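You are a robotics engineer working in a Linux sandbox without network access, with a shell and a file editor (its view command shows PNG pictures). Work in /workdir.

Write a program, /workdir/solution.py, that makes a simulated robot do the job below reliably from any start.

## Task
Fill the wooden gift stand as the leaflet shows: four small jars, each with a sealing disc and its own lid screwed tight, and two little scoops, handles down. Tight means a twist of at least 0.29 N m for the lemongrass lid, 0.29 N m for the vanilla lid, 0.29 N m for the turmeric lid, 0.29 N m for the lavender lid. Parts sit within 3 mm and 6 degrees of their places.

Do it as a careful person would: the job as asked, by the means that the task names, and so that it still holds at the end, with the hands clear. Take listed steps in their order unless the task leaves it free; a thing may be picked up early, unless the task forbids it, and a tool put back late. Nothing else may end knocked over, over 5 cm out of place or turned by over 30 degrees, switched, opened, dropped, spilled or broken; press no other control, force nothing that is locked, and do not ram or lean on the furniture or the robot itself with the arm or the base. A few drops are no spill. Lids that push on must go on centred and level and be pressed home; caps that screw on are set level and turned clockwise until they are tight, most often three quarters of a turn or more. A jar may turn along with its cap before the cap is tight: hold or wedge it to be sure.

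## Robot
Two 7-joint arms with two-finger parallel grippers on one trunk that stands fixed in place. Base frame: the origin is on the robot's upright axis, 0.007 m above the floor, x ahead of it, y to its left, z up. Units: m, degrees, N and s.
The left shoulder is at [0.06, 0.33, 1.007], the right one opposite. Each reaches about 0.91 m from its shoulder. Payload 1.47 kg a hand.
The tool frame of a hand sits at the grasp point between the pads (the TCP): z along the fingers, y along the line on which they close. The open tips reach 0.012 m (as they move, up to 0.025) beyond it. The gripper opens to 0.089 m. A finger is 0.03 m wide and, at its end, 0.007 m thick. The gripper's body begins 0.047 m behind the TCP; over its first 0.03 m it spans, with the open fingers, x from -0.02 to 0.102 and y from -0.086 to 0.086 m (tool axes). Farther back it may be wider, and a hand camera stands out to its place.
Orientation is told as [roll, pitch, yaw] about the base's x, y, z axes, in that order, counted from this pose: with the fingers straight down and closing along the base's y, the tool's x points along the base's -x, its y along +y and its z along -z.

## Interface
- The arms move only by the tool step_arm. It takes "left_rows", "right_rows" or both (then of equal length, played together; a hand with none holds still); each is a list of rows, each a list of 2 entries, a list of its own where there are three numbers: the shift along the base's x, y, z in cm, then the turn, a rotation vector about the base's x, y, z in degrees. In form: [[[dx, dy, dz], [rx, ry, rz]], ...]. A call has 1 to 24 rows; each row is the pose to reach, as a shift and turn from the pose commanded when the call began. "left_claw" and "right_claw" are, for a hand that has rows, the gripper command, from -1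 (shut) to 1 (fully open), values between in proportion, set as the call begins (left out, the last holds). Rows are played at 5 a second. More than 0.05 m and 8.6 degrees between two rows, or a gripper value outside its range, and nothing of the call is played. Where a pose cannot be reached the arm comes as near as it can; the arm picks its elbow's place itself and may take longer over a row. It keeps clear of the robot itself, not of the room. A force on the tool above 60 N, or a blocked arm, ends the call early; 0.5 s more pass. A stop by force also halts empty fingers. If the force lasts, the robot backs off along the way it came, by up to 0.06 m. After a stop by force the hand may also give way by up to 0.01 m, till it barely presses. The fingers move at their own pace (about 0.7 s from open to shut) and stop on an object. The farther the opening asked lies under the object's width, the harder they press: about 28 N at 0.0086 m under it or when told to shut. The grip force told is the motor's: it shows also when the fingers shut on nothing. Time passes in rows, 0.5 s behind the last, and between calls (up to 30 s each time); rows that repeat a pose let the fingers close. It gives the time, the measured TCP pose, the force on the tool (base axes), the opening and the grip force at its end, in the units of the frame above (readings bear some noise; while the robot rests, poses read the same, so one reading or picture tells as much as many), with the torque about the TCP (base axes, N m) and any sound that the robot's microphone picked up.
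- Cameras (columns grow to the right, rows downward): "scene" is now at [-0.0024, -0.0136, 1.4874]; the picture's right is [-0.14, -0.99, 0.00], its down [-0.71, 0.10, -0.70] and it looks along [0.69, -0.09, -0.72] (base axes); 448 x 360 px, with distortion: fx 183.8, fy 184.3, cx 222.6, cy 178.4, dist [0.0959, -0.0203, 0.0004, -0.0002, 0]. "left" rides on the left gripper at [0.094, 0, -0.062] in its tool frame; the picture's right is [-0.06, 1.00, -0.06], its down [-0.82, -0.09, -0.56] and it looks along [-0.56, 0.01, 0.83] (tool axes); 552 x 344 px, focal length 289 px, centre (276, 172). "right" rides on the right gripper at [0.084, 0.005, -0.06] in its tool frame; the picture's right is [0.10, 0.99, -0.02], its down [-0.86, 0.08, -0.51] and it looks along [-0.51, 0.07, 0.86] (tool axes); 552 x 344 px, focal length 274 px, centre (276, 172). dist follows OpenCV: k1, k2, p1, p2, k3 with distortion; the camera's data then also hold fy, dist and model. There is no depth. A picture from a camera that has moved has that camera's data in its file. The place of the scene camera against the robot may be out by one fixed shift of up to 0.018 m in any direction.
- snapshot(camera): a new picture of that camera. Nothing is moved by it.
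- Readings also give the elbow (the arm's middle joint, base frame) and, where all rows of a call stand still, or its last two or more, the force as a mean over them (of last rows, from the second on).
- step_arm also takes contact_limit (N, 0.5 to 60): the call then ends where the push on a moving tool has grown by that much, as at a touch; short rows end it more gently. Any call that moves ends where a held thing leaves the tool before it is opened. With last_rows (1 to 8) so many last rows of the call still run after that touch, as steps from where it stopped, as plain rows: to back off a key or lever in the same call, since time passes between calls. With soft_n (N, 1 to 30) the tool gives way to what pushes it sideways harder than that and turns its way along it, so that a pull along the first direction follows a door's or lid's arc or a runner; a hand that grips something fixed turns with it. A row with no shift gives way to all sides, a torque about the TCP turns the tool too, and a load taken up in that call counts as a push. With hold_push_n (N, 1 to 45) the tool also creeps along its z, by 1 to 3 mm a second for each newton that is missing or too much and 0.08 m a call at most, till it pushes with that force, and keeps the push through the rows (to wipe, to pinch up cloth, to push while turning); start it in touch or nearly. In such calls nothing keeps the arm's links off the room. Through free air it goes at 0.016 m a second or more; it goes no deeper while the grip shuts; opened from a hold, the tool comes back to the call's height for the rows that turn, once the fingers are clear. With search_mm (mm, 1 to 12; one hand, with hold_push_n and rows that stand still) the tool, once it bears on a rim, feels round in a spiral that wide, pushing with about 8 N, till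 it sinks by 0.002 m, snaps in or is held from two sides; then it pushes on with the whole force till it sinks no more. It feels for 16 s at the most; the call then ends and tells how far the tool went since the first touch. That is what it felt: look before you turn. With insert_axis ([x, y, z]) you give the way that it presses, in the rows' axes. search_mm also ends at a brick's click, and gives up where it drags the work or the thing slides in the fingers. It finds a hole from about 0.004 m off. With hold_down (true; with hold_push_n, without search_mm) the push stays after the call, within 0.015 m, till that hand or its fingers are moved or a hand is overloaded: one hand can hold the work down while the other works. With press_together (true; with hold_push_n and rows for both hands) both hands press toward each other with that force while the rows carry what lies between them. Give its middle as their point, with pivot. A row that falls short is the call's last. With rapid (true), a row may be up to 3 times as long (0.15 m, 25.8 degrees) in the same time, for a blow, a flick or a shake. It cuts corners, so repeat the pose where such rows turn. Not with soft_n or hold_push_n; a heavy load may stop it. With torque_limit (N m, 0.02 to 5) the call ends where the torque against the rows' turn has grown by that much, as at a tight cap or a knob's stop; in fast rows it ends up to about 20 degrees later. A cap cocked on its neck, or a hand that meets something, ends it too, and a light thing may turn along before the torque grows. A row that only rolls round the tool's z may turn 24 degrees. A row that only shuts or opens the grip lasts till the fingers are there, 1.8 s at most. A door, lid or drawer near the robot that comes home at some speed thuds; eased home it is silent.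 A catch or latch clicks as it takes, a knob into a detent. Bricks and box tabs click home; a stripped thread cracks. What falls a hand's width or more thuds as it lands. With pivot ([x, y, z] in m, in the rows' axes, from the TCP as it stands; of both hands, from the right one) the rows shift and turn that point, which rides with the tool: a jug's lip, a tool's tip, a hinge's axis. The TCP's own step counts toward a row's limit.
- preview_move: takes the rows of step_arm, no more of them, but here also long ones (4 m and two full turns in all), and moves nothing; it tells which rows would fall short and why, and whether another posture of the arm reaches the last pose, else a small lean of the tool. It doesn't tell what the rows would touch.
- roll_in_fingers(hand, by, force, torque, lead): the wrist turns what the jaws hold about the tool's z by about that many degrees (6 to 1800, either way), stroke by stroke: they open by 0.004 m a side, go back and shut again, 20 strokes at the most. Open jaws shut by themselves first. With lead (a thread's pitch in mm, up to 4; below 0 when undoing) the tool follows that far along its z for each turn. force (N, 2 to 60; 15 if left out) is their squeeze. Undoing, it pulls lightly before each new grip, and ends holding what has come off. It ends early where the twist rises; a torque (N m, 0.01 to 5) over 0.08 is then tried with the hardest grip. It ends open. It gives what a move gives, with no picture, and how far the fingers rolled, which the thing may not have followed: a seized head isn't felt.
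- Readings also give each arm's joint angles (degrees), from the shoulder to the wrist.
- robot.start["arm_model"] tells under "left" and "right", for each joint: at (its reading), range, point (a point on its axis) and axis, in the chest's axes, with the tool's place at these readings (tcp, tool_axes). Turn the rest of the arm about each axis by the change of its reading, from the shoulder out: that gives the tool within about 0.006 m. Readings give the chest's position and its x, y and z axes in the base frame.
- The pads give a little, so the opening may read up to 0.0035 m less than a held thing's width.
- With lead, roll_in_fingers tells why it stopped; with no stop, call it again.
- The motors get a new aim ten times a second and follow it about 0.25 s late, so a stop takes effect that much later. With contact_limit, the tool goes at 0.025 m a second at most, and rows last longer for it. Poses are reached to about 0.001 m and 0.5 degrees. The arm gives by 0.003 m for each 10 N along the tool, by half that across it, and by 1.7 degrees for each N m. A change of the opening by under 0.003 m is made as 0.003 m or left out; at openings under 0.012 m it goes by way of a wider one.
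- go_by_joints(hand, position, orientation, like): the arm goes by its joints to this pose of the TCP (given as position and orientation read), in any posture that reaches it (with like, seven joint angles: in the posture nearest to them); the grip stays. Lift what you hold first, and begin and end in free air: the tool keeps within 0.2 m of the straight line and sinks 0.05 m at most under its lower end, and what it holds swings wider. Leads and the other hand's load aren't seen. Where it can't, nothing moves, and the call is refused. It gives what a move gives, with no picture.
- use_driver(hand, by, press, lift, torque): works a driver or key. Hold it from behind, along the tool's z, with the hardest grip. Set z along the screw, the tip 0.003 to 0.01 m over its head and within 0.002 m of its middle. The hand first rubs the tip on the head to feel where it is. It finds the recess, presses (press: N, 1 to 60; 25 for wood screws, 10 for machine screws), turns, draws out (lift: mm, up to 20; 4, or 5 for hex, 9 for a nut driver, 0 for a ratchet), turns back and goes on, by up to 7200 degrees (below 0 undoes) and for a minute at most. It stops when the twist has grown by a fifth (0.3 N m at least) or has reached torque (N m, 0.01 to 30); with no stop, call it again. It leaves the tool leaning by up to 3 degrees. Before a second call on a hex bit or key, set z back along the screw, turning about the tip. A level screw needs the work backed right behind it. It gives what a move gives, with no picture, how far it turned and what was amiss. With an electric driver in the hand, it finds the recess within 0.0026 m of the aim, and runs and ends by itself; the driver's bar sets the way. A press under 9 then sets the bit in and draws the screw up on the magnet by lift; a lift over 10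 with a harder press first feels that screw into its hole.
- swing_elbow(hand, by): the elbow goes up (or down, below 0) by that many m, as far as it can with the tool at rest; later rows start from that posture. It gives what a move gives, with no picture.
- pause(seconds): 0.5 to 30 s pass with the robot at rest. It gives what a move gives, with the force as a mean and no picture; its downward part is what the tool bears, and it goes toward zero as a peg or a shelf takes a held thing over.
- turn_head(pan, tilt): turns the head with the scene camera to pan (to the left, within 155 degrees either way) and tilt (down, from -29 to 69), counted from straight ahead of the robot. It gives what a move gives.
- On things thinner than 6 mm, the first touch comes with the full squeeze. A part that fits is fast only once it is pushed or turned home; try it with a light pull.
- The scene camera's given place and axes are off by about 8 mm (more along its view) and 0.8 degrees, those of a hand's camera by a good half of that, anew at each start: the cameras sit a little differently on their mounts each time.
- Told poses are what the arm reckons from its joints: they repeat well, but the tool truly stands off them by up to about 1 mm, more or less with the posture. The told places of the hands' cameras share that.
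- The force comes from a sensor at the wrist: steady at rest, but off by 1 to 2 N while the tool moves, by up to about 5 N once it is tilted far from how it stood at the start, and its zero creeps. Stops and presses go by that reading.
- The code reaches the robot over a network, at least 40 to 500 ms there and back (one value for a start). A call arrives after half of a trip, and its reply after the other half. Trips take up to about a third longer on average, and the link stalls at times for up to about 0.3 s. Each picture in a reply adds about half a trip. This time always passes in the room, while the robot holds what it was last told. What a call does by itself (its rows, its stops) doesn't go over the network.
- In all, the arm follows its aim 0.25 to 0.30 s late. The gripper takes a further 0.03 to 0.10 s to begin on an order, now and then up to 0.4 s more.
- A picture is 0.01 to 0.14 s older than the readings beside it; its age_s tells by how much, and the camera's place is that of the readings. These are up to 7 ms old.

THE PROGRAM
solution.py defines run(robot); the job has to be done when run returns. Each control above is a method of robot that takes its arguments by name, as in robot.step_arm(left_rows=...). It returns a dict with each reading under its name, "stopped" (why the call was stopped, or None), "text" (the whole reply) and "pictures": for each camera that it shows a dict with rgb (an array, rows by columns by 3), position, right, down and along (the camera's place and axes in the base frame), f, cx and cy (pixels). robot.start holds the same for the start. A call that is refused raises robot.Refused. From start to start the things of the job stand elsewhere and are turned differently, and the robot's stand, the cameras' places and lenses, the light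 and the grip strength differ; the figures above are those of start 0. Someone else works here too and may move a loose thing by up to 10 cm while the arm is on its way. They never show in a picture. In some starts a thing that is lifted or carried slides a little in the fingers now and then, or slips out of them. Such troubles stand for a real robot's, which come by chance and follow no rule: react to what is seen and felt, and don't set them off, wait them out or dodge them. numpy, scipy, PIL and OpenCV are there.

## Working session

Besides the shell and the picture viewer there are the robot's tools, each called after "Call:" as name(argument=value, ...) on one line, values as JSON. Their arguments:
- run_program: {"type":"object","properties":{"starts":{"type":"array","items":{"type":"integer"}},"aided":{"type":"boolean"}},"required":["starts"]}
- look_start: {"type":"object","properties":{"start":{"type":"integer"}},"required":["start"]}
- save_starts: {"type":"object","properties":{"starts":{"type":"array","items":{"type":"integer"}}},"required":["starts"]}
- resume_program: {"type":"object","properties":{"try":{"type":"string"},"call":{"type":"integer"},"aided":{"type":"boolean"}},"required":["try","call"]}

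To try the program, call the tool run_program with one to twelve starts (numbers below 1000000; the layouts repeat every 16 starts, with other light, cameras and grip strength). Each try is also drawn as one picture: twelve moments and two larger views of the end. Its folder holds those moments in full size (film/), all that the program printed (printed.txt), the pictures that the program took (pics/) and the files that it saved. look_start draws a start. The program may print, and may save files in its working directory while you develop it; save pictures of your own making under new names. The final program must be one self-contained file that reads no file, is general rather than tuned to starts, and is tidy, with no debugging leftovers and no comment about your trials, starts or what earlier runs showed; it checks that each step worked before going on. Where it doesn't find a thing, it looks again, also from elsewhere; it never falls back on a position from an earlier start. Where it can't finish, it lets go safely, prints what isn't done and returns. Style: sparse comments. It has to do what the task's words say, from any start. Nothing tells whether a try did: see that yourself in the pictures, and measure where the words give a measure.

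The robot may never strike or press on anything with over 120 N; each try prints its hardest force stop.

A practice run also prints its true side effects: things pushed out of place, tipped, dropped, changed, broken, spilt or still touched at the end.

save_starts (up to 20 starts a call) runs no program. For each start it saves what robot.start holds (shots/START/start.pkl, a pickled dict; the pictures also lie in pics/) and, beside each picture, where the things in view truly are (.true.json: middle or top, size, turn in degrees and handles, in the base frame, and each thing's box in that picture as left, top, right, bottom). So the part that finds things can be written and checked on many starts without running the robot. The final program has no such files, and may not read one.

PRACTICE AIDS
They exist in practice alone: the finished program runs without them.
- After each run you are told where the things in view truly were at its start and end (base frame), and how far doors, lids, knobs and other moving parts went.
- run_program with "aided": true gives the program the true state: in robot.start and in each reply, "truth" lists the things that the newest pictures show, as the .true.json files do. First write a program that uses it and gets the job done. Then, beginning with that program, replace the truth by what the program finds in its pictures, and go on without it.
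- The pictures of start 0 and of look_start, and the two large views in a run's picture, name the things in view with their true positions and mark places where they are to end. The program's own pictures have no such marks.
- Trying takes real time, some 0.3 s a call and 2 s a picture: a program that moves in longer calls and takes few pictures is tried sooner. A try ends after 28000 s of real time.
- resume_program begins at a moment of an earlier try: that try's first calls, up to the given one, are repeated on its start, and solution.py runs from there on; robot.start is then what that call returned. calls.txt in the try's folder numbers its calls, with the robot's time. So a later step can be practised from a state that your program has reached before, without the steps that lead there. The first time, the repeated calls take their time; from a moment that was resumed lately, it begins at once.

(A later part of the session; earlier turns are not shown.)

```bash
cd /workdir && cat build.sh && wc -l src/*.py && cat src/a_core.py
```

```text
#!/bin/bash
# build.sh final | build.sh dev [extra.py]
cd /workdir
if [ "$1" = final ]; then cat src/*.py | grep -v '#DBG' > solution.py; else cat src/*.py dev/hooks.py $2 > solution.py; fi
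(cat src/*.py; printf '\nEXTRA={}\ndef note(*a): pass\ndef true_err(*a): return ""\ntrue_yaws=checkpoint=true_err\n') > dev/lib.py
python3 -m py_compile solution.py
  389 src/a_core.py
  167 src/b_vision.py
  424 src/c_things.py
  243 src/d_room.py
  542 src/e_job.py
 1765 total
"""Fills the gift stand in the leaflet's order: jars, sealing discs, lids, scoops."""
from contextlib import contextmanager
from copy import copy
from dataclasses import dataclass, field, replace
from functools import cached_property, lru_cache, partial
from itertools import permutations, product, takewhile

import cv2
import numpy as np
from scipy.ndimage import gaussian_filter1d, maximum_filter
from scipy.optimize import least_squares, linear_sum_assignment
from scipy.spatial.distance import cdist
from scipy.spatial.transform import Rotation

UP = np.array([0.0, 0.0, 1.0])
SIDES = ("left", "right")
FLAVOURS = ("lemongrass", "vanilla", "turmeric", "lavender")


@dataclass(frozen=True, eq=False)
class Kind:
    """A sort of round part. Lengths are in metres, heights counted from its foot."""
    name: str
    radius: float
    height: float
    circles: tuple  # height and radius of the edges that show from above
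    coloured: tuple  # height, inner and outer radius of the ring that gives its tint
    clear_enough: float  # the share of its edges that a picture has to show
    seat: float  # where its foot ends, above the stand's top
    grasp: tuple  # height of the pads' lowest corner, and of their middle above that
    opening: float
    squeeze: float = 0.0
    landing: float = 0.0  # how far above its seat it is let go or begins to turn
    entry: float = 0.012  # how much higher it stops when it misses the way in

    def __str__(self):
        return self.name


JAR = Kind("jar", 0.027, 0.046, ((0.0444, 0.0257), (0.034, 0.0234)), (0.034, 0.006, 0.017), 0.48,
           seat=-0.012, grasp=(0.018, 0.012), opening=0.067)
DISC = Kind("disc", 0.025, 0.0092, ((0.009, 0.0252),), (0.009, 0.019, 0.023), 0.78,
            seat=0.0258, grasp=(0.0025, 0.0034), opening=0.060, squeeze=0.049, landing=0.0045, entry=0.007)
LID = Kind("lid", 0.0285, 0.013, ((0.0135, 0.0177), (0.0126, 0.0284)), (0.013, 0.020, 0.026), 0.65,
           seat=0.025, grasp=(0.002, 0.007), opening=0.067, landing=0.0043, entry=0.0045)
CLOSED_JAR = Kind("closed jar", 0.0285, 0.050, ((0.0505, 0.0177), (0.0496, 0.0284)), (0.050, 0.020, 0.026), 0.65,
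                  seat=-0.012, grasp=(0.038, 0.007), opening=0.067)
SCOOP = Kind("scoop", 0.0095, 0.070, ((0.057, 0.00773),), (0.054, 0.002, 0.007), 0.66,
             seat=-0.014, grasp=(0.03, 0.014), opening=0.033)

FILLING_HEIGHT, PATTERN_STEP = 0.0338, 0.0003
SCOOP_SLANT = 1.39
STAND_HALF, STAND_HEIGHT = np.array([0.12, 0.09]), 0.018
POCKETS, POCKET_RADIUS = list(product((-0.0425, 0.0425), repeat=2)), 0.0276
DOT_RADIUS, DOT_DEPTH = 0.020, 0.0115
HOLES, HOLE_RADIUS = [(-0.105, 0.0), (0.105, 0.0)], 0.008
LEAFLET_WIDTH, LEAFLET_DEPTH, LEAFLET_HEIGHT = 0.42, 0.186, 0.265
BOARD_HEIGHT = 0.008
WORKTOP_GUESS, WORKTOP_RISES = 0.9, np.arange(-0.03, 0.031, 0.006)

# Tints under neutral light, with the stand's wood as the measure of brightness.
WOOD = np.array([0.18, 0.38, 0.0])
PAINTS = dict(zip(FLAVOURS, np.array([[-0.42, 0.52, -0.5], [0.12, 0.83, 0.1], [0.6, 1.2, -0.2], [0.28, -0.4, -0.5]])))
SCRUBS = dict(zip(FLAVOURS, np.array([[0.13, 0.59, -0.7], [0.24, 0.43, -0.3], [0.49, 0.88, -0.4], [0.24, -0.03, -0.6]])))
PALETTES = {JAR: SCRUBS, LID: PAINTS}
TINT_WEIGHTS = np.array([1.0, 0.5, 0.2])

TRIES, STEP_TRIES = 3, 5
THREAD_TURN, TWIST_STROKE = 410, 20
TIGHT_TWIST = 0.42  # N m: the 0.29 that is asked, and room for the sensors' noise
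MOST_TWIST = 0.9
SUPPLIES = {"left": (JAR, SCOOP), "right": (DISC, LID)}
SURVEY_SPOTS = ((0, 0.27), (-0.09, 0.2), (0.09, 0.2), (0.09, 0.36), (-0.09, 0.36), (0, 0.46), (0, 0.08), (0, -0.05))
SETUP_VIEWS = ((0.11, 0.28, 0, 30, 0), (-0.11, 0.28, 0, 30, 0), (0, 0.25, 0, 50, 0), (0, 0.24, 25, 30, 25),
               (0, 0.26, 0, 10, 95), (0, 0.23, 0, 5, 0), (0, 0.24, -25, 30, -25), (0, 0.26, 0, 10, -95))

SPARE_HEIGHT = 0.012  # kept free under whatever is carried
FULL_OPENING, CLASP_OPENING, CLASP_APPROACH = 0.089, 0.07, 0.055
ARM_GIVE = 0.0007  # m for each newton of downward push
UPPER_ARM, FOREARM, WRIST_OFFSET, HAND_LENGTH = 0.2977, 0.351, 0.076, 0.2468


class Trouble(Exception):
    """A step did not work."""


def unit(v):
    return v / max(np.linalg.norm(v), 1e-9)


def flat(v):
    return np.array([v[0], v[1], 0.0])


def gap(a, b):
    return float(np.hypot(a[0] - b[0], a[1] - b[1]))


def heading(yaw):
    return np.array([np.cos(np.radians(yaw)), np.sin(np.radians(yaw)), 0.0])


def bearing(v):
    return float(np.degrees(np.arctan2(v[1], v[0])))


def angle(a, b):
    return float(np.degrees(np.arccos(np.clip(unit(a) @ unit(b), -1, 1))))


def turn(rotvec):
    return Rotation.from_rotvec(rotvec, degrees=True).as_matrix()


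def rotvec(R):
    return Rotation.from_matrix(R).as_rotvec(degrees=True)


def align(a, b):
    return turn(unit(np.cross(a, b)) * angle(a, b))


def attitude(yaw, tilt, spin=0.0):
    """Tool axes with the fingers leaning by tilt toward yaw, the camera on that side."""
    return Rotation.from_euler("ZYZ", [yaw, -tilt, spin], degrees=True).as_matrix() * [1, -1, -1]


def between(a, b, share):
    return a[0] + (b[0] - a[0]) * share, turn(rotvec(b[1] @ a[1].T) * share) @ a[1]


def raised(pose, by):
    return pose[0] + by * UP, pose[1]


def levelled(pose, other):
    return raised(pose, other[0][2] - pose[0][2])


def path(start, goals, step):
    poses = []
    for goal in goals:
        count = max(np.linalg.norm(goal[0] - start[0]) / step, np.linalg.norm(rotvec(goal[1] @ start[1].T)) / 7, 1)
        poses += [between(start, goal, share) for share in np.linspace(0, 1, int(np.ceil(count)) + 1)[1:]]
        poses.append(goal)
        start = goal
    return poses


def arc(pose, centre, by, step, sink=0.0):
    """The poses of a hand that turns about the upright through centre."""
    shares = np.linspace(0, 1, int(np.ceil(abs(by) / step)) + 1)[1:]
    turns = [turn(by * share * UP) for share in shares]
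    return [(centre + T @ (pose[0] - centre) - sink * share * UP, T @ pose[1]) for share, T in zip(shares, turns)]


def tip_reach(opening):
    """How far the fingertips stand beyond the TCP; they swing on 55 mm links."""
    return np.sqrt(0.055 ** 2 - (opening / 2 - 0.009) ** 2) - 0.030


def finger_boxes(opening):
    y, z = opening / 2, tip_reach(opening)
    boxes = [((-0.015, 0.015), (y, y + 0.007), (z - 0.038, z)),
             ((-0.009, 0.009), (y + 0.004, y + 0.0125), (z - 0.042, z - 0.008)),
             ((-0.014, 0.014), (y + 0.002, y + 0.018), (z - 0.058, z - 0.042))]
    return boxes + [(bx, (-by[1], -by[0]), bz) for bx, by, bz in boxes]


@lru_cache(maxsize=None)
def hand_points(opening_mm):
    """Points on the hand in its tool frame, each with the room it needs."""
    opening = opening_mm / 1000

    def box(spans, step, room):
        axes = [np.linspace(a, b, int(np.ceil((b - a) / step)) + 1) for a, b in spans]
        return [(*q, room) for q in product(*axes) if any(c in span for c, span in zip(q, spans))]

    points = [q for spans in finger_boxes(opening) for q in box(spans, 0.008, 0.0)]
    y, z = opening / 2, tip_reach(opening)
    for sign, share in product((-1, 1), np.linspace(0, 1, 7)):
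        points.append((0, sign * (y + 0.011 + 0.031 * share), z - 0.047 - 0.028 * share, 0.010))
    points += box(((-0.022, 0.022), (-0.052, 0.052), (-0.09, -0.047)), 0.015, 0.004)
    points += box(((-0.035, 0.035), (-0.048, 0.048), (-0.15, -0.09)), 0.025, 0.006)
    points += box(((-0.055, -0.03), (-0.015, 0.015), (-0.12, -0.08)), 0.015, 0.004)
    points += box(((0.075, 0.112), (-0.018, 0.018), (-0.095, -0.058)), 0.013, 0.004)
    points += [(*q, 0.008) for q in np.linspace((0.03, 0, -0.125), (0.085, 0, -0.085), 7)]
    points += [(0, 0, -back, 0.058) for back in np.arange(0.16, 0.29, 0.03)]
    return np.array(points)


def grasp_pose(point, yaw, tilt, width, touch):
    """The pose that holds an upright cylinder with the pads' lowest corner level with point.

    The pads are centred on its axis at the height touch above that corner."""
    R, slope = attitude(yaw, tilt), np.tan(np.radians(max(tilt, 1)))
    back = touch * slope
    ahead = min(touch / slope, 0.03 * np.hypot(1, slope) - back)
    return point - (ahead - back) / 2 * heading(yaw) - R @ [-0.015, 0, tip_reach(width)], R


class Arm:
    def __init__(self, robot, readings, side):
        self.robot, self.readings, self.side = robot, readings, side
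        model = robot.start["arm_model"][side]
        self.shoulder = np.array(readings["chest position"]) + model["point"][0]
        self.roll_sense = np.sign(np.dot(model["axis"][6], model["tool_axes"][2]))
        self.aim, self.aim_trust = self.pose, 1
        picture, (p, R) = robot.start["pictures"][side], self.pose
        self.eye, self.gaze = (picture["position"] - p) @ R, picture["along"] @ R
        self.camera_fix = np.zeros(6)
        self.cast = np.zeros(3)
        self.load, self.source, self.squint = None, None, 0.0
        self.outward = 1 if side == "left" else -1
        self.rest = (self.shoulder + [0.30, self.outward * 0.08, 0.21], attitude(0, 5))

    def read(self, name):
        return np.array(self.readings[f"{self.side}_{name}"], float)

    @property
    def pose(self):
        R = Rotation.from_euler("xyz", self.read("orientation"), degrees=True).as_matrix()
        return self.read("position"), R * [-1, 1, -1]

    @property
    def opening(self):
        return float(self.read("grip_width"))

    @property
    def resting(self):
        return np.linalg.norm(self.pose[0] - self.rest[0]) < 0.01

    def twist(self, centre):
        """The torque on the tool about the upright through centre."""
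        return (self.read("wrist_torque") + np.cross(self.pose[0] - centre, self.read("contact_force")))[2]

    def unwound(self):
        """The tool's axes with the last joint in the middle of its range."""
        return self.pose[1] @ turn(-self.read("joint angles")[6] * self.roll_sense * UP)

    def bearing_of(self, point):
        return bearing(point - self.shoulder)

    def posture(self, pose):
        """With the elbow up: wrist, elbow and a cost that grows toward the arm's limits."""
        p, R = pose
        z = R[:, 2]
        flange = p - HAND_LENGTH * z
        fore = unit(flat(flange - self.shoulder)) - 0.5 * UP
        offset = np.zeros(3)
        for _ in range(6):
            offset = unit(offset + unit(fore - z * (fore @ z)))
            wrist = flange - WRIST_OFFSET * offset
            span = np.linalg.norm(wrist - self.shoulder)
            line = (wrist - self.shoulder) / span
            along = min((span ** 2 + UPPER_ARM ** 2 - FOREARM ** 2) / (2 * span), UPPER_ARM)
            rise = np.sqrt(max(UPPER_ARM ** 2 - along ** 2, 0))
            elbow = self.shoulder + along * line + rise * unit(UP - line * line[2])
            fore = unit(wrist - elbow)
            fore = unit(fore - 0.226 * unit(UP - fore * fore[2]))
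        bend = angle(fore, z)
        twist = angle(z - fore * (fore @ z), fore * fore[2] - UP)
        roll = angle(offset, R[:, 0])
        if not 0.2 < span < 0.640 or bend < 12 or twist > 145 or roll > 160:
            return wrist, elbow, np.inf
        cost = (max(span - 0.615, 0) / 0.012) ** 2 + (max(32 - bend, 0) / 12) ** 2
        return wrist, elbow, cost + (max(twist - 100, 0) / 30) ** 2 + (max(roll - 130, 0) / 20) ** 2

    def strain(self, pose):
        return self.posture(pose)[2]

    def call(self, control, **arguments):
        try:
            reply = getattr(self.robot, control)(**arguments)
        except self.robot.Refused as refusal:
            raise Trouble(f"{control} was refused: {refusal}") from None
        self.readings.update(reply)
        return reply

    def unwind(self):
        """Goes to rest by the joints, with the elbow up and the joints far from their ends."""
        p, R = self.rest
        orientation = Rotation.from_matrix(R * [-1, 1, -1]).as_euler("xyz", degrees=True)
        self.call("go_by_joints", hand=self.side, position=p.tolist(), orientation=orientation.tolist(),
                  like=[0, 0, 0, 90, 0, 90, 0])
        self.rebase()

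    def rebase(self):
        self.aim, self.aim_trust = self.pose, 1

    def reached(self, goal):
        if np.linalg.norm(self.pose[0] - goal[0]) < 0.004:
            return True
        self.rebase()
        return False

    def step(self, poses, opening, options):
        p0, R0 = self.aim
        options[f"{self.side}_rows"] = [[(100 * (p - p0)).tolist(), rotvec(R @ R0.T).tolist()] for p, R in poses]
        if opening is not None:
            options[f"{self.side}_claw"] = float(np.clip(2 * opening / FULL_OPENING - 1, -1, 1))
        stopped = self.call("step_arm", **options)["stopped"]
        self.aim = poses[-1]
        # The commanded pose is not told: after a stop it is averaged from the readings.
        if stopped:
            self.rebase()
        elif np.linalg.norm(self.read("contact_force")) < 3:
            self.aim_trust = min(self.aim_trust + 1, 6)
            self.aim = between(self.aim, self.pose, 1 / self.aim_trust)
        return stopped

    def play(self, poses, opening=None, **options):
        """Runs the tool through poses. Returns why it stopped early, or None."""
        alarms = 0
        while poses:
            batch, poses = poses[:24], poses[24:]
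            stopped = self.step(batch, opening, options)
            if not stopped:
                continue
            alarms += 1
            if "left the tool" not in stopped or alarms > 3:
                return stopped
            self.feel_load()
            reached = np.argmin([np.linalg.norm(p - self.aim[0]) + 0.1 * np.linalg.norm(R - self.aim[1])
                                 for p, R in batch])
            ahead = batch[reached:] + poses
            poses = path(self.aim, ahead[:1], 0.01) + ahead[1:]
        return None

    def grips(self, kind):
        return abs(self.opening - 2 * kind.radius) < 0.004 and self.read("gripper_force") > 0.35

    def feel_load(self):
        if self.load and self.opening < 2 * self.load.kind.radius - 0.009:
            lost, self.load = self.load, None
            raise Trouble(f"the {lost.kind} slipped out of the fingers")

    def move(self, *goals, step=0.04, **options):
        return self.play(path(self.aim, goals, step), **options)

    def back_off(self):
        """Feels its way up and toward the shoulder."""
        p, R = raised(self.aim, 0.03)
        self.move((p, R), (p + 0.12 * UP - 0.08 * heading(self.bearing_of(p)), R), contact_limit=10)
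        self.rebase()

    def grip(self, opening):
        return self.play([self.aim] * 2, opening)

    def settle(self):
        self.play([self.aim] * 4)

    def close_on(self, part):
        """Tells whether the fingers got hold of a part; a light squeeze does not take every time."""
        kind = part.kind
        for _ in range(5 if kind.squeeze else 1):
            if kind.squeeze:
                self.grip(kind.squeeze + 0.004)
            self.grip(kind.squeeze)
            if kind.squeeze:
                self.settle()
            if self.grips(kind):
                self.hold(part)
                return True
        self.grip(kind.opening)
        return False

    def swirl(self, pose, radius):
        self.play([pose] + [(pose[0] + radius * heading(yaw), pose[1]) for yaw in range(0, 440, 24)] + [pose] * 2)

    def look(self):
        return View(self, self.call("snapshot", camera=self.side)["pictures"][self.side])

    def hold(self, part):
        """Notes a part as the load. The pads centre it, so what it seems to be off is the camera's squint."""
        p, R = self.pose
        axis, top = unit(part.axis @ R * [1, 0, 1]), (part.top - p) @ R
        self.squint, top[1] = top[1], 0.0
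        self.load = replace(part, foot=top - part.kind.height * axis, axis=axis, yaw=part.yaw - bearing(R[:, 1]))

    def held(self, pose=None):
        p, R = pose or self.pose
        return replace(self.load, foot=p + R @ self.load.foot, axis=R @ self.load.axis,
                       yaw=self.load.yaw + bearing(R[:, 1]))

    def bringing(self, foot, R):
        """The pose next to R that stands the load upright on foot."""
        R = align(R @ self.load.axis, UP) @ R
        return foot - R @ self.load.foot, R
```

```bash
cd /workdir && cat src/e_job.py
```

```text
@dataclass
class Step:
    name: str
    stage: int
    goal: tuple
    needs: set
    action: partial
    tries: int = 0
    grasps: list = field(default_factory=list)


class Job:
    def __init__(self, robot):
        readings = dict(robot.start)
        self.arms = {side: Arm(robot, readings, side) for side in SIDES}
        self.room = Room(self.arms)
        self.done, self.tight = set(), set()
        self.unsure = True

    @property
    def stand(self):
        return self.room.stand

    # Getting to know the worktop

    def clear_hands(self):
        for arm in sorted(self.arms.values(), key=lambda arm: arm.load is not None):
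            if self.stand:
                self.put_back(arm)
                self.room.park(arm)
                continue
            p, R = arm.pose
            p = np.r_[p[:2], max(p[2], arm.rest[0][2])]
            if arm.move((p, R), (p, arm.unwound()), arm.rest, opening=FULL_OPENING):
                raise Trouble("a hand was stopped on its way to rest")

    def find_stand(self):
        arm = self.arms["right"]
        known = self.stand or Stand(UP * (WORKTOP_GUESS + STAND_HEIGHT), -90.0)
        for x, y in ((0.6, -0.02), (0.6, -0.22), (0.6, 0.15), (0.5, -0.1), (0.7, -0.1), (0.55, -0.4)):
            guess = replace(known, centre=np.array([x, y, known.centre[2]]))
            view = self.room.look_at(arm, guess.centre, 0.42, 10, 30)
            found = view and spot_stand(view, guess, 0.36, np.arange(-90, 90, 2), WORKTOP_RISES[1::2], 0.55)
            if found:
                self.room.stand = found
                return
        raise Trouble("the stand is nowhere to be seen")

    def circle_stand(self, arm):
        centre, facing = self.stand.centre, arm.bearing_of(self.stand.centre)
        views = [self.room.look_at(arm, centre + aside * heading(facing + 90), distance, facing + veer, tilt, spin)
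                 for aside, distance, veer, tilt, spin in SETUP_VIEWS]
        return [view for view in views if view]

    def set_up_cameras(self):
        """Calibrates both hand cameras on the empty stand, so that they agree on its height, and reads its dots."""
        sights, heights = {}, []
        for arm in reversed(self.arms.values()):
            sights[arm] = self.circle_stand(arm)
            _, self.room.stand = calibrate(sights[arm], self.stand)
            heights.append(self.stand.centre[2])
        self.stand.centre[2] = np.mean(heights)
        for arm, views in sights.items():
            arm.camera_fix, self.room.stand = calibrate(views, self.stand, rise=0)
            arm.cast = arm.cast + shade(Part(DISC, self.stand.centre), views, 0, 0, 0.015) - WOOD
            EXTRA[arm.side] = arm.camera_fix; EXTRA["stand"] = (self.stand.centre, self.stand.yaw)  #DBG
            EXTRA[arm.side + "cast"] = arm.cast; note("stand", true_err("stand", self.stand.centre))  #DBG
        dots = [shade(self.stand.seat(JAR, site), sum(sights.values(), []), 0, 0, 0.015) for site in POCKETS]
        self.stand.sites = {name: POCKETS[i] for i, name in name_tints(dots, PAINTS).items()}

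    def find_leaflet(self):
        arm, views = self.arms["left"], []
        near = self.stand.at(0, 0, -STAND_HEIGHT) + [-0.08, 0.42, 0]
        for back, aside, tilt in ((0.19, -0.02, 45), (0.07, -0.02, 35), (0.12, -0.12, 35), (0.12, 0.1, 35)):
            place = np.r_[near[:2] + [-back, aside], arm.rest[0][2]]
            lean = min(range(0, 50, 5), key=lambda t: arm.strain((place, attitude(0, t))) + abs(t - tilt) / 10)
            self.room.travel(arm, (place, attitude(0, lean)))
            views.append(arm.look())
            self.room.leaflet = spot_leaflet(views[-2:], near) if len(views) > 1 else None
            if self.room.leaflet:
                note("leaflet", self.room.leaflet)  #DBG
                return
        raise Trouble("the leaflet's easel is nowhere to be seen")

    def look_round(self):
        """Finds the stand and all loose parts, setting up the cameras the first time."""
        self.clear_hands()
        if self.stand and self.stand.sites:
            self.find_stand_again(self.arms["right"])
        else:
            self.find_stand()
            self.set_up_cameras()
        if not self.room.leaflet:
            self.clear_hands()
            self.find_leaflet()
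        for side in ("right", "left"):
            self.survey(side)

    def wanted(self, kind):
        """The flavours, or for scoops the holes, that still lack a part of this kind."""
        sites = dict(enumerate(HOLES)) if kind is SCOOP else self.stand.sites
        return [name for name, site in sites.items() if (kind, site) not in self.stand.filled]

    def astray(self, kind, parts):
        """Those of the parts that are neither home nor something else, the clearest first."""
        others = [part for part in self.room.loose if part.kind is not kind]
        others += [part for part in self.stand.parts() if part.kind is kind]
        return distinct(part for part in parts if not any(map(part.overlaps, others))
                        and self.stand.distance(part.middle) > 0 and part.foot[0] < self.stand.centre[0] + 0.25)

    def survey(self, side):
        """Finds the loose parts on one side. While any is missing it looks farther afield, then for fallen ones."""
        arm, found, sights = self.arms[side], {kind: [] for kind in SUPPLIES[side]}, []

        def lacking():
            return [kind for kind, parts in found.items() if len(parts) < len(self.wanted(kind))]

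        for ahead, aside in takewhile(lambda _: lacking(), SURVEY_SPOTS):
            centre = self.stand.at(0, 0, -STAND_HEIGHT) + [ahead, arm.outward * aside, 0]
            views = [self.room.look_at(arm, centre + [x, arm.outward * y, 0.03], 0.3, 0, tilt)
                     for x, y, tilt in ((-0.02, 0.04, 38), (0.03, 0, 28), (-0.03, -0.05, 30))]
            views = [view for view in views if view]
            if len(views) > 1:
                sights.append((views, centre))
                for kind in lacking():
                    found[kind] = self.astray(kind, found[kind] + spot(kind, views, centre))
        for kind in lacking():
            fallen = self.astray(kind, [part for sight in sights for part in spot_fallen(kind, *sight)])
            found[kind] += [part for part in fallen if not any(map(part.overlaps, found[kind]))]
        for kind, parts in found.items():
            if len(parts) != len(self.wanted(kind)): note("COUNT", kind, len(parts), len(self.wanted(kind)))  #DBG
            self.take_stock(kind, parts[:len(self.wanted(kind))])

    def name_parts(self, kind, parts):
        """Parts that have stayed in place keep their flavour; the others get the one that suits their tint."""
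        for old, part in product(self.room.loose, parts):
            if old.kind is kind and old.overlaps(part):
                part.flavour = old.flavour
        nameless = [part for part in parts if not part.flavour]
        left = {name: PALETTES[kind][name] for name in self.wanted(kind) if all(p.flavour != name for p in parts)}
        for i, name in name_tints([part.tint for part in nameless], left).items():
            nameless[i].flavour = name

    def take_stock(self, kind, parts):
        if kind in PALETTES:
            self.name_parts(kind, parts)
        self.room.loose = [part for part in self.room.loose if part.kind is not kind]
        for part in parts:
            note("survey", kind, part.flavour, part.support, round(part.lean), true_err(kind, part.foot))  #DBG
            site = self.stand.site_under(part)
            if kind is DISC and (JAR, site) in self.stand.filled:
                self.stand.filled.add((DISC, site))
            else:
                self.room.loose.append(part)

    def find_stand_again(self, arm):
        known = self.stand
        for ahead, aside in ((0, 0), (0, 0.08), (0, -0.08), (0.06, 0), (-0.06, 0)):
            view = self.room.look_at(arm, known.centre + [ahead - 0.04, aside, 0], 0.33, 0, 30)
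            found = view and spot_stand(view, known, 0.27, np.arange(-60, 61, 1.5))
            if found:
                stand, support = refine_stand([view], found, 0.004)
                note("refound", support, true_err("stand", stand.centre))  #DBG
                if support > 0.55:
                    self.room.stand = stand
                    return
        raise Trouble("the stand is no longer to be seen")

    def track_stand(self, view):
        """Brings the stand's place up to date; tells whether it was where it was thought to be."""
        view, known = copy(view), self.stand
        for part in self.stand.parts():
            view.hide(part.outline())
        stand, support = refine_stand([view], self.stand, 0.004)
        note("track", support, np.round(1000 * (stand.centre - self.stand.centre), 1), round(stand.yaw - self.stand.yaw, 1), true_err("stand", stand.centre))  #DBG
        if support > 0.55:
            self.room.stand = stand
        else:
            self.find_stand_again(view.arm)
        return support > 0.55 or all(gap(known.at(*site), self.stand.at(*site)) < 0.003 for site in HOLES)

    # Taking and putting

    def check_load(self, arm):
        """Brings the load's place in the fingers up to date; returns the view past it."""
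        arm.feel_load()
        view, load = arm.look(), arm.held()
        seen = load if load.kind is SCOOP else follow(load, view)
        if not seen:
            raise Trouble(f"the {load.kind} is not in the fingers as it should be")
        arm.hold(seen)
        note("load", load.kind, true_err(load.kind, arm.held().foot))  #DBG
        view.hide(seen.outline())
        return view

    def take(self, part, grasp):
        """Closes the fingers on a part, and returns it as it stood."""
        arm, kind = grasp.arm, part.kind
        self.clear_hands()
        self.room.travel(arm, grasp.viewing(part), kind.opening)
        view = arm.look()
        near = glimpse(part, view)
        if near.support < 0.4:
            note("near", near.support, true_err(kind, near.foot))  #DBG
            raise Trouble(f"the {kind} is no longer where it was")
        self.room.travel(arm, grasp.over(near))
        exact = measure(near, [view, arm.look()], self.stand.levels(near))
        note("take", kind, near.support, exact.support, round(angle(exact.axis, UP), 1), true_err(kind, exact.foot))  #DBG
        if exact.support < 0.5:
            raise Trouble(f"the {kind} does not lie still")
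        arm.move(grasp.over(exact))
        if arm.move(grasp.on(exact), step=0.005, contact_limit=4) or not arm.close_on(exact):
            self.let_go(grasp, exact)
            raise Trouble(f"the fingers did not get hold of the {kind}")
        arm.source = grasp, exact
        return exact

    def lift(self, arm, height):
        arm.move(raised(arm.aim, height), step=0.005)
        return self.check_load(arm)

    def aim_at(self, grasp, kind, site):
        """Looks at a site past the load, and returns where the load's foot belongs."""
        arm, base = grasp.arm, {DISC: JAR, LID: DISC}.get(kind)
        for _ in range(3):
            under = self.stand.seat(base, site) if base else Part(DISC, self.stand.at(*site))
            poses = [raised(grasp.viewing(under), lift) for lift in np.arange(0, 0.1, 0.005)]
            self.room.travel(arm, max(poses, key=lambda pose: min(
                self.room.clearance(arm, pose, arm.opening, laden=True), 0.012)))
            view = self.check_load(arm)
            if self.track_stand(view):
                break
        else:
            raise Trouble("the stand does not stay in place")
        foot = self.stand.seat(kind, site).foot
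        if base:
            under = refine(self.stand.seat(base, site), [view], 0.0015, height=0)
            note("under", under.support, np.round(1000 * (under.foot - foot)[:2], 1), true_err(JAR, under.foot))  #DBG
            if under.support < 0.45:
                self.done.discard((base, site))
                raise Trouble(f"the {base} is not in its place")
            foot[:2] = under.foot[:2]
        return foot

    def gauge(self, arm, point, R):
        """Finds how low the load hangs by touching a point with it."""
        self.room.travel(arm, arm.bringing(point + 0.025 * UP, R))
        if not arm.move(arm.bringing(point - 0.015 * UP, R), step=0.002, contact_limit=2):
            raise Trouble(f"the {arm.load.kind} did not meet the stand")
        load = arm.held()
        note("gauge", round(1000 * (load.foot[2] - point[2]), 1), true_err(load.kind, load.foot))  #DBG
        arm.hold(replace(load, foot=load.at(point[2] - load.foot[2])))
        arm.move(raised(arm.aim, 0.006))

    def lower(self, arm, foot, R):
        """Sets the load down on foot; while it stands on a rim, it is slid round in widening circles."""
        kind, home = arm.load.kind, arm.bringing(foot, R)
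        arm.move(levelled(home, arm.aim))
        for radius in np.arange(0, 0.0037, 0.0006):
            if radius:
                arm.swirl(raised(levelled(home, arm.pose), -0.002), radius)
            arm.move(raised(home, -0.006), step=0.002, contact_limit=3)
            arm.feel_load()
            short = arm.held().foot[2] - foot[2]
            note("lower", round(1000 * radius, 1), round(1000 * short, 1), true_err(kind, arm.held().foot))  #DBG
            if short < kind.entry / 2:
                return
        self.lift(arm, 0.02)
        raise Trouble(f"the {kind} did not go home")

    def ease_in(self, arm, foot, R):
        """Works a disc into its neck: it gives in the fingers, so only their touch on the rim is felt."""
        home = arm.bringing(foot, R)
        arm.move(raised(home, 0.008), step=0.005)
        arm.feel_load()
        arm.load = None
        arm.move(raised(home, -0.004), step=0.002, contact_limit=3)
        note("eased", true_err(DISC, foot))  #DBG
        arm.swirl(raised(levelled(home, arm.pose), 0.0005), 0.0015)
        note("swirled", true_err(DISC, foot))  #DBG

    def rub_in(self, grasp, disc):
        """Draws the raised side of a disc off the rim with the shut fingertips."""
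        arm, downhill = grasp.arm, unit(flat(disc.axis))
        touching = grasp_pose(disc.top - 0.015 * downhill, grasp.yaw, grasp.tilt, 0, 0)
        self.room.travel(arm, raised(touching, 0.03), 0)
        arm.move(raised(touching, -0.01), step=0.002, contact_limit=3)
        p, R = raised(arm.pose, -0.002)
        arm.move((p, R))
        arm.swirl((p + 0.002 * downhill, R), 0.002)
        note("rubbed", true_err(DISC, disc.foot))  #DBG
        arm.move(raised(touching, 0.03), step=0.008)

    def let_go(self, grasp, part):
        arm = grasp.arm
        arm.load = None
        arm.grip(part.kind.opening)
        arm.move(raised(arm.aim, max(grasp.over(part)[0][2] - arm.aim[0][2], 0.005)), step=0.008)

    def put_back(self, arm):
        """Sets down what a hand still holds, where it was taken from."""
        if not arm.load:
            return
        grasp, part = arm.source
        above = arm.bringing(part.foot + 0.05 * UP, attitude(grasp.yaw, grasp.tilt))
        try:
            self.room.travel(arm, above)
        except Trouble:
            arm.back_off()
            raise
        arm.move(raised(above, -0.065), step=0.002, contact_limit=3)
        self.let_go(grasp, arm.held())

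    def put(self, grasp, site):
        """Puts the load home; returns the grasp that the hand ends in."""
        arm, kind = grasp.arm, grasp.arm.load.kind
        foot, R = self.aim_at(grasp, kind, site) + kind.landing * UP, attitude(grasp.yaw, grasp.tilt)
        if kind is SCOOP:
            self.gauge(arm, self.stand.at(site[0], site[1] + 0.006), R)
        else:
            self.room.travel(arm, arm.bringing(foot + (kind.entry + SPARE_HEIGHT + 0.008) * UP, R))
            self.check_load(arm)
            foot -= arm.squint * R[:, 1]
        if kind is DISC:
            self.ease_in(arm, foot, R)
        else:
            self.lower(arm, foot, R)
        self.stand.filled.add((kind, site))
        if kind is LID:
            return self.screw_down(grasp, 15)
        self.let_go(grasp, Part(kind, foot))
        return grasp

    def carry(self, part, site):
        self.stand.filled.discard((part.kind, site))
        take, put = self.room.plan(part, self.stand.seat(part.kind, site))
        self.take(part, take)
        self.room.forget(part)
        with self.stand.emptied(site, part.kind is CLOSED_JAR):
            self.lift(take.arm, 0.025)
            return self.put(put, site)

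    def inspect(self, grasp, kind, site):
        """The part at a site, from two views."""
        arm, seat, views = grasp.arm, self.stand.seat(kind, site), []
        self.room.park(self.room.other(arm))
        for pose in (grasp.over(seat), grasp.viewing(seat)):
            self.room.travel(arm, pose, kind.opening)
            views.append(arm.look())
        if not self.track_stand(views[1]):
            raise Trouble("the stand has moved")
        part = examine(self.stand.seat(kind, site), views)
        if not part:
            self.stand.filled.discard((kind, site))
            raise Trouble(f"the {kind} is not in its place")
        if kind is not SCOOP and not self.stand.holds(part, site):
            leaning = search_leaning(part, views, 0.005, np.arange(-0.004, 0.0061, 0.002), (0, 10, 20, 30))
            part = part if self.stand.holds(leaning, site) else leaning
        note("inspect", kind, part.support, np.round(1000 * (part.top - self.stand.seat(kind, site).top), 1), round(angle(part.axis, UP), 1), true_err(kind, part.foot))  #DBG
        return part

    def see_home(self, kind, site, grasp=None):
        """Makes sure that the part at a site is home, and sets it right if it is not."""
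        grasp = grasp or self.room.plan_look(self.stand.seat(kind, site))
        for _ in range(TRIES):
            part = self.inspect(grasp, kind, site)
            if self.stand.holds(part, site):
                self.done.add((kind, site))
                return
            if kind is DISC:
                self.rub_in(grasp, part)
            elif kind is LID:
                grasp = self.room.plan(part, part)[1]
                self.take(part, grasp)
                grasp = self.screw_down(grasp, 22)
            else:
                grasp = self.carry(part, site)
        raise Trouble(f"the {kind} does not go home")

    def fit_part(self, kind, site, flavour):
        grasp = None
        if (kind, site) not in self.stand.filled:
            parts = [p for p in self.room.loose if p.kind is kind and p.flavour in (flavour, "")]
            if not parts:
                raise Trouble("it is nowhere to be seen")
            grasp = self.carry(min(parts, key=lambda part: gap(part.foot, self.stand.centre)), site)
        self.see_home(kind, site, grasp)

    # Screwing

    def screw_down(self, grasp, push):
        """Runs the held lid down its thread and lets go of it, pushing so that the pocket brakes the jar."""
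        arm, lid = grasp.arm, grasp.arm.held().upright()
        burdens = self.room.grasps(arm, lid, grasp.tilt)
        limit = min(burdens.get(grasp, 0) + 6, 40)
        first = last = grasp.yaw
        while first - last < 90 and burdens.get(replace(grasp, yaw=last - 10), np.inf) <= limit:
            last -= 10
        while first - last < 90 and burdens.get(replace(grasp, yaw=first + 10), np.inf) <= limit:
            first += 10
        left, stroke, grasp = THREAD_TURN, grasp.yaw - last, replace(grasp, yaw=last)
        depth = 0.7 * push * ARM_GIVE
        try:
            while first > last:
                sink = LID.landing * stroke / THREAD_TURN
                floor = self.stand.centre[2] + LID.seat
                lid, left = replace(lid, foot=lid.at(max(-sink, floor - lid.foot[2]))), left - stroke
                pressed = raised(arm.aim, -depth)
                poses = path(arm.aim, [pressed], 0.004) + arc(pressed, lid.foot, -stroke, 7, sink)
                arm.play(poses)
                note("stroke", left, arm.read("contact_force"), arm.twist(lid.foot), true_err(LID, lid.foot), true_yaws(lid.foot))  #DBG
                missing = push - arm.read("contact_force")[2]
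                arm.move(raised(poses[-1], depth), step=0.006)
                if left <= 0:
                    return grasp
                stroke, depth = min(first - last, left), np.clip(depth + missing * ARM_GIVE, 0.004, 0.02)
                self.grip_again(grasp, lid, stroke)
            raise Trouble("there is no room to turn the lid")
        finally:
            self.let_go(grasp, lid)

    def grip_again(self, grasp, part, back):
        """Takes a lid anew, so many degrees farther back."""
        arm, pose = grasp.arm, grasp.on(part)
        arm.load = None
        arm.grip(part.kind.opening)
        arm.play(path(arm.aim, [pose], 0.005) + arc(pose, part.foot, back, 7))
        if not arm.close_on(part):
            raise Trouble("the fingers lost the lid")

    def twist(self, grasp, holder, zero):
        """Turns the lid against the other hand until both wrists feel that it is tight."""
        arm, jar = grasp.arm, grasp.arm.held().upright()
        for _ in range(THREAD_TURN // TWIST_STROKE):
            turned, felt = 0, 0
            while turned < TWIST_STROKE + 4 * (felt > TIGHT_TWIST / 2):
                by = np.clip((TIGHT_TWIST - felt) / 0.05, 2, np.clip(TWIST_STROKE - turned, 2, 8))
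                stopped = arm.play(arc(arm.aim, jar.foot, -by, 2), torque_limit=MOST_TWIST) or ""
                arm.settle()
                turned, felt = turned + by, (arm.twist(jar.foot) - holder.twist(jar.foot) - zero) / 2
                note("twist", turned, felt, arm.twist(jar.foot), arm.read("contact_force"), true_yaws(jar.foot))  #DBG
                if felt >= TIGHT_TWIST or "torque" in stopped:
                    return replace(grasp, yaw=grasp.yaw - turned)
            self.check_load(arm)
            jar = arm.held().upright()
            self.grip_again(replace(grasp, yaw=grasp.yaw - turned), jar, turned)
        raise Trouble("the lid does not come tight")

    def twist_in_both_hands(self, grasp, clasp):
        arm, holder = grasp.arm, clasp.arm
        self.room.travel(holder, clasp.on(arm.held(), CLASP_APPROACH), CLASP_OPENING)
        self.check_load(arm)
        jar = arm.held()
        note("elbows", *[np.round(100 * (a.read("elbow") - a.posture(a.aim)[1])) for a in (arm, holder)])  #DBG
        try:
            stopped = holder.move(clasp.on(jar, 0.03), clasp.on(jar), step=0.005, contact_limit=4)
            if stopped or not holder.reached(clasp.on(jar)):
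                raise Trouble("the second hand did not get to the jar")
            holder.settle()
            zero = arm.twist(jar.foot) - holder.twist(jar.foot)
            holder.grip(JAR.squeeze)
            note("clasp", holder.opening, arm.twist(jar.foot) - holder.twist(jar.foot) - zero, arm.read("contact_force"), np.round(1000 * (holder.pose[0] - clasp.on(jar)[0]), 1))  #DBG
            if not holder.grips(JAR):
                raise Trouble("the jar did not come up with its lid")
            if holder.opening > JAR.radius + LID.radius:
                raise Trouble("the second hand caught the lid")
            return self.twist(grasp, holder, zero)
        finally:
            holder.grip(CLASP_OPENING)
            holder.move(clasp.on(jar, 0.03), clasp.on(jar, CLASP_APPROACH), step=0.01)
            self.room.park(holder)

    def tighten(self, site):
        """Lifts a jar by its lid just far enough for the other hand to hold it while the lid is turned."""
        seat = self.stand.seat(CLOSED_JAR, site)
        grasp, height, clasp = self.room.plan_twist(seat)
        arm, jar = grasp.arm, self.take(seat, grasp)
        with self.stand.emptied(site):
            self.lift(arm, height)
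            grasp = self.twist_in_both_hands(grasp, clasp)
            self.tight.add(site)
            R = arm.aim[1]
            if not self.track_stand(self.check_load(arm)):
                return self.put(grasp, site)
            self.room.travel(arm, arm.bringing(jar.foot + 0.027 * UP, R))
            self.lower(arm, jar.foot, R)
            self.let_go(grasp, jar)
            return grasp

    def finish_jar(self, site):
        grasp = None
        if site not in self.tight:
            if self.room.tried:
                self.see_home(CLOSED_JAR, site)
            grasp = self.tighten(site)
        self.see_home(CLOSED_JAR, site, grasp)

    # The job

    def attempt(self, name, action):
        checkpoint(self, name)  #DBG
        try:
            if self.unsure:
                self.look_round()
            self.unsure = False
            action()
        except Trouble as trouble:
            note("TROUBLE", name, trouble)  #DBG
            print(f"{name}: {trouble}")
            self.unsure = True
        return not self.unsure

    def steps(self):
        for flavour, site in self.stand.sites.items():
            goals = [(kind, site) for kind in (JAR, DISC, LID, CLOSED_JAR)]
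            for stage, kind in enumerate((JAR, DISC, LID)):
                yield Step(f"{flavour} {kind}", stage, goals[stage], {*goals[:stage]},
                           partial(self.fit_part, kind, site, flavour))
            yield Step(f"tightening the {flavour} lid", 3, goals[3], {*goals[:3]}, partial(self.finish_jar, site))
        for side, site in zip(("right", "left"), sorted(HOLES, key=lambda site: self.stand.at(*site)[1])):
            yield Step(f"{side} scoop", 4, (SCOOP, site), set(), partial(self.fit_part, SCOOP, site, ""))

    def work(self):
        if not any(self.attempt("looking round", lambda: None) for _ in range(TRIES)):
            print("Not done: nothing is in the stand.")
            return
        steps = list(self.steps())
        while due := [s for s in steps if s.goal not in self.done and s.needs <= self.done and s.tries < STEP_TRIES]:
            # A step that has failed twice waits for the others of its stage, which may clear its way.
            step = min(due, key=lambda step: (step.stage, step.tries // 2))
            step.tries, self.room.tried = step.tries + 1, step.grasps
            self.attempt(step.name, step.action)
        self.unsure = False
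        any(self.attempt("clearing the hands", self.clear_hands) for _ in range(TRIES))
        undone = [step.name for step in steps if step.goal not in self.done]
        print(f"Not done: {', '.join(undone)}." if undone else "The stand is filled.")


def run(robot):
    Job(robot).work()
```

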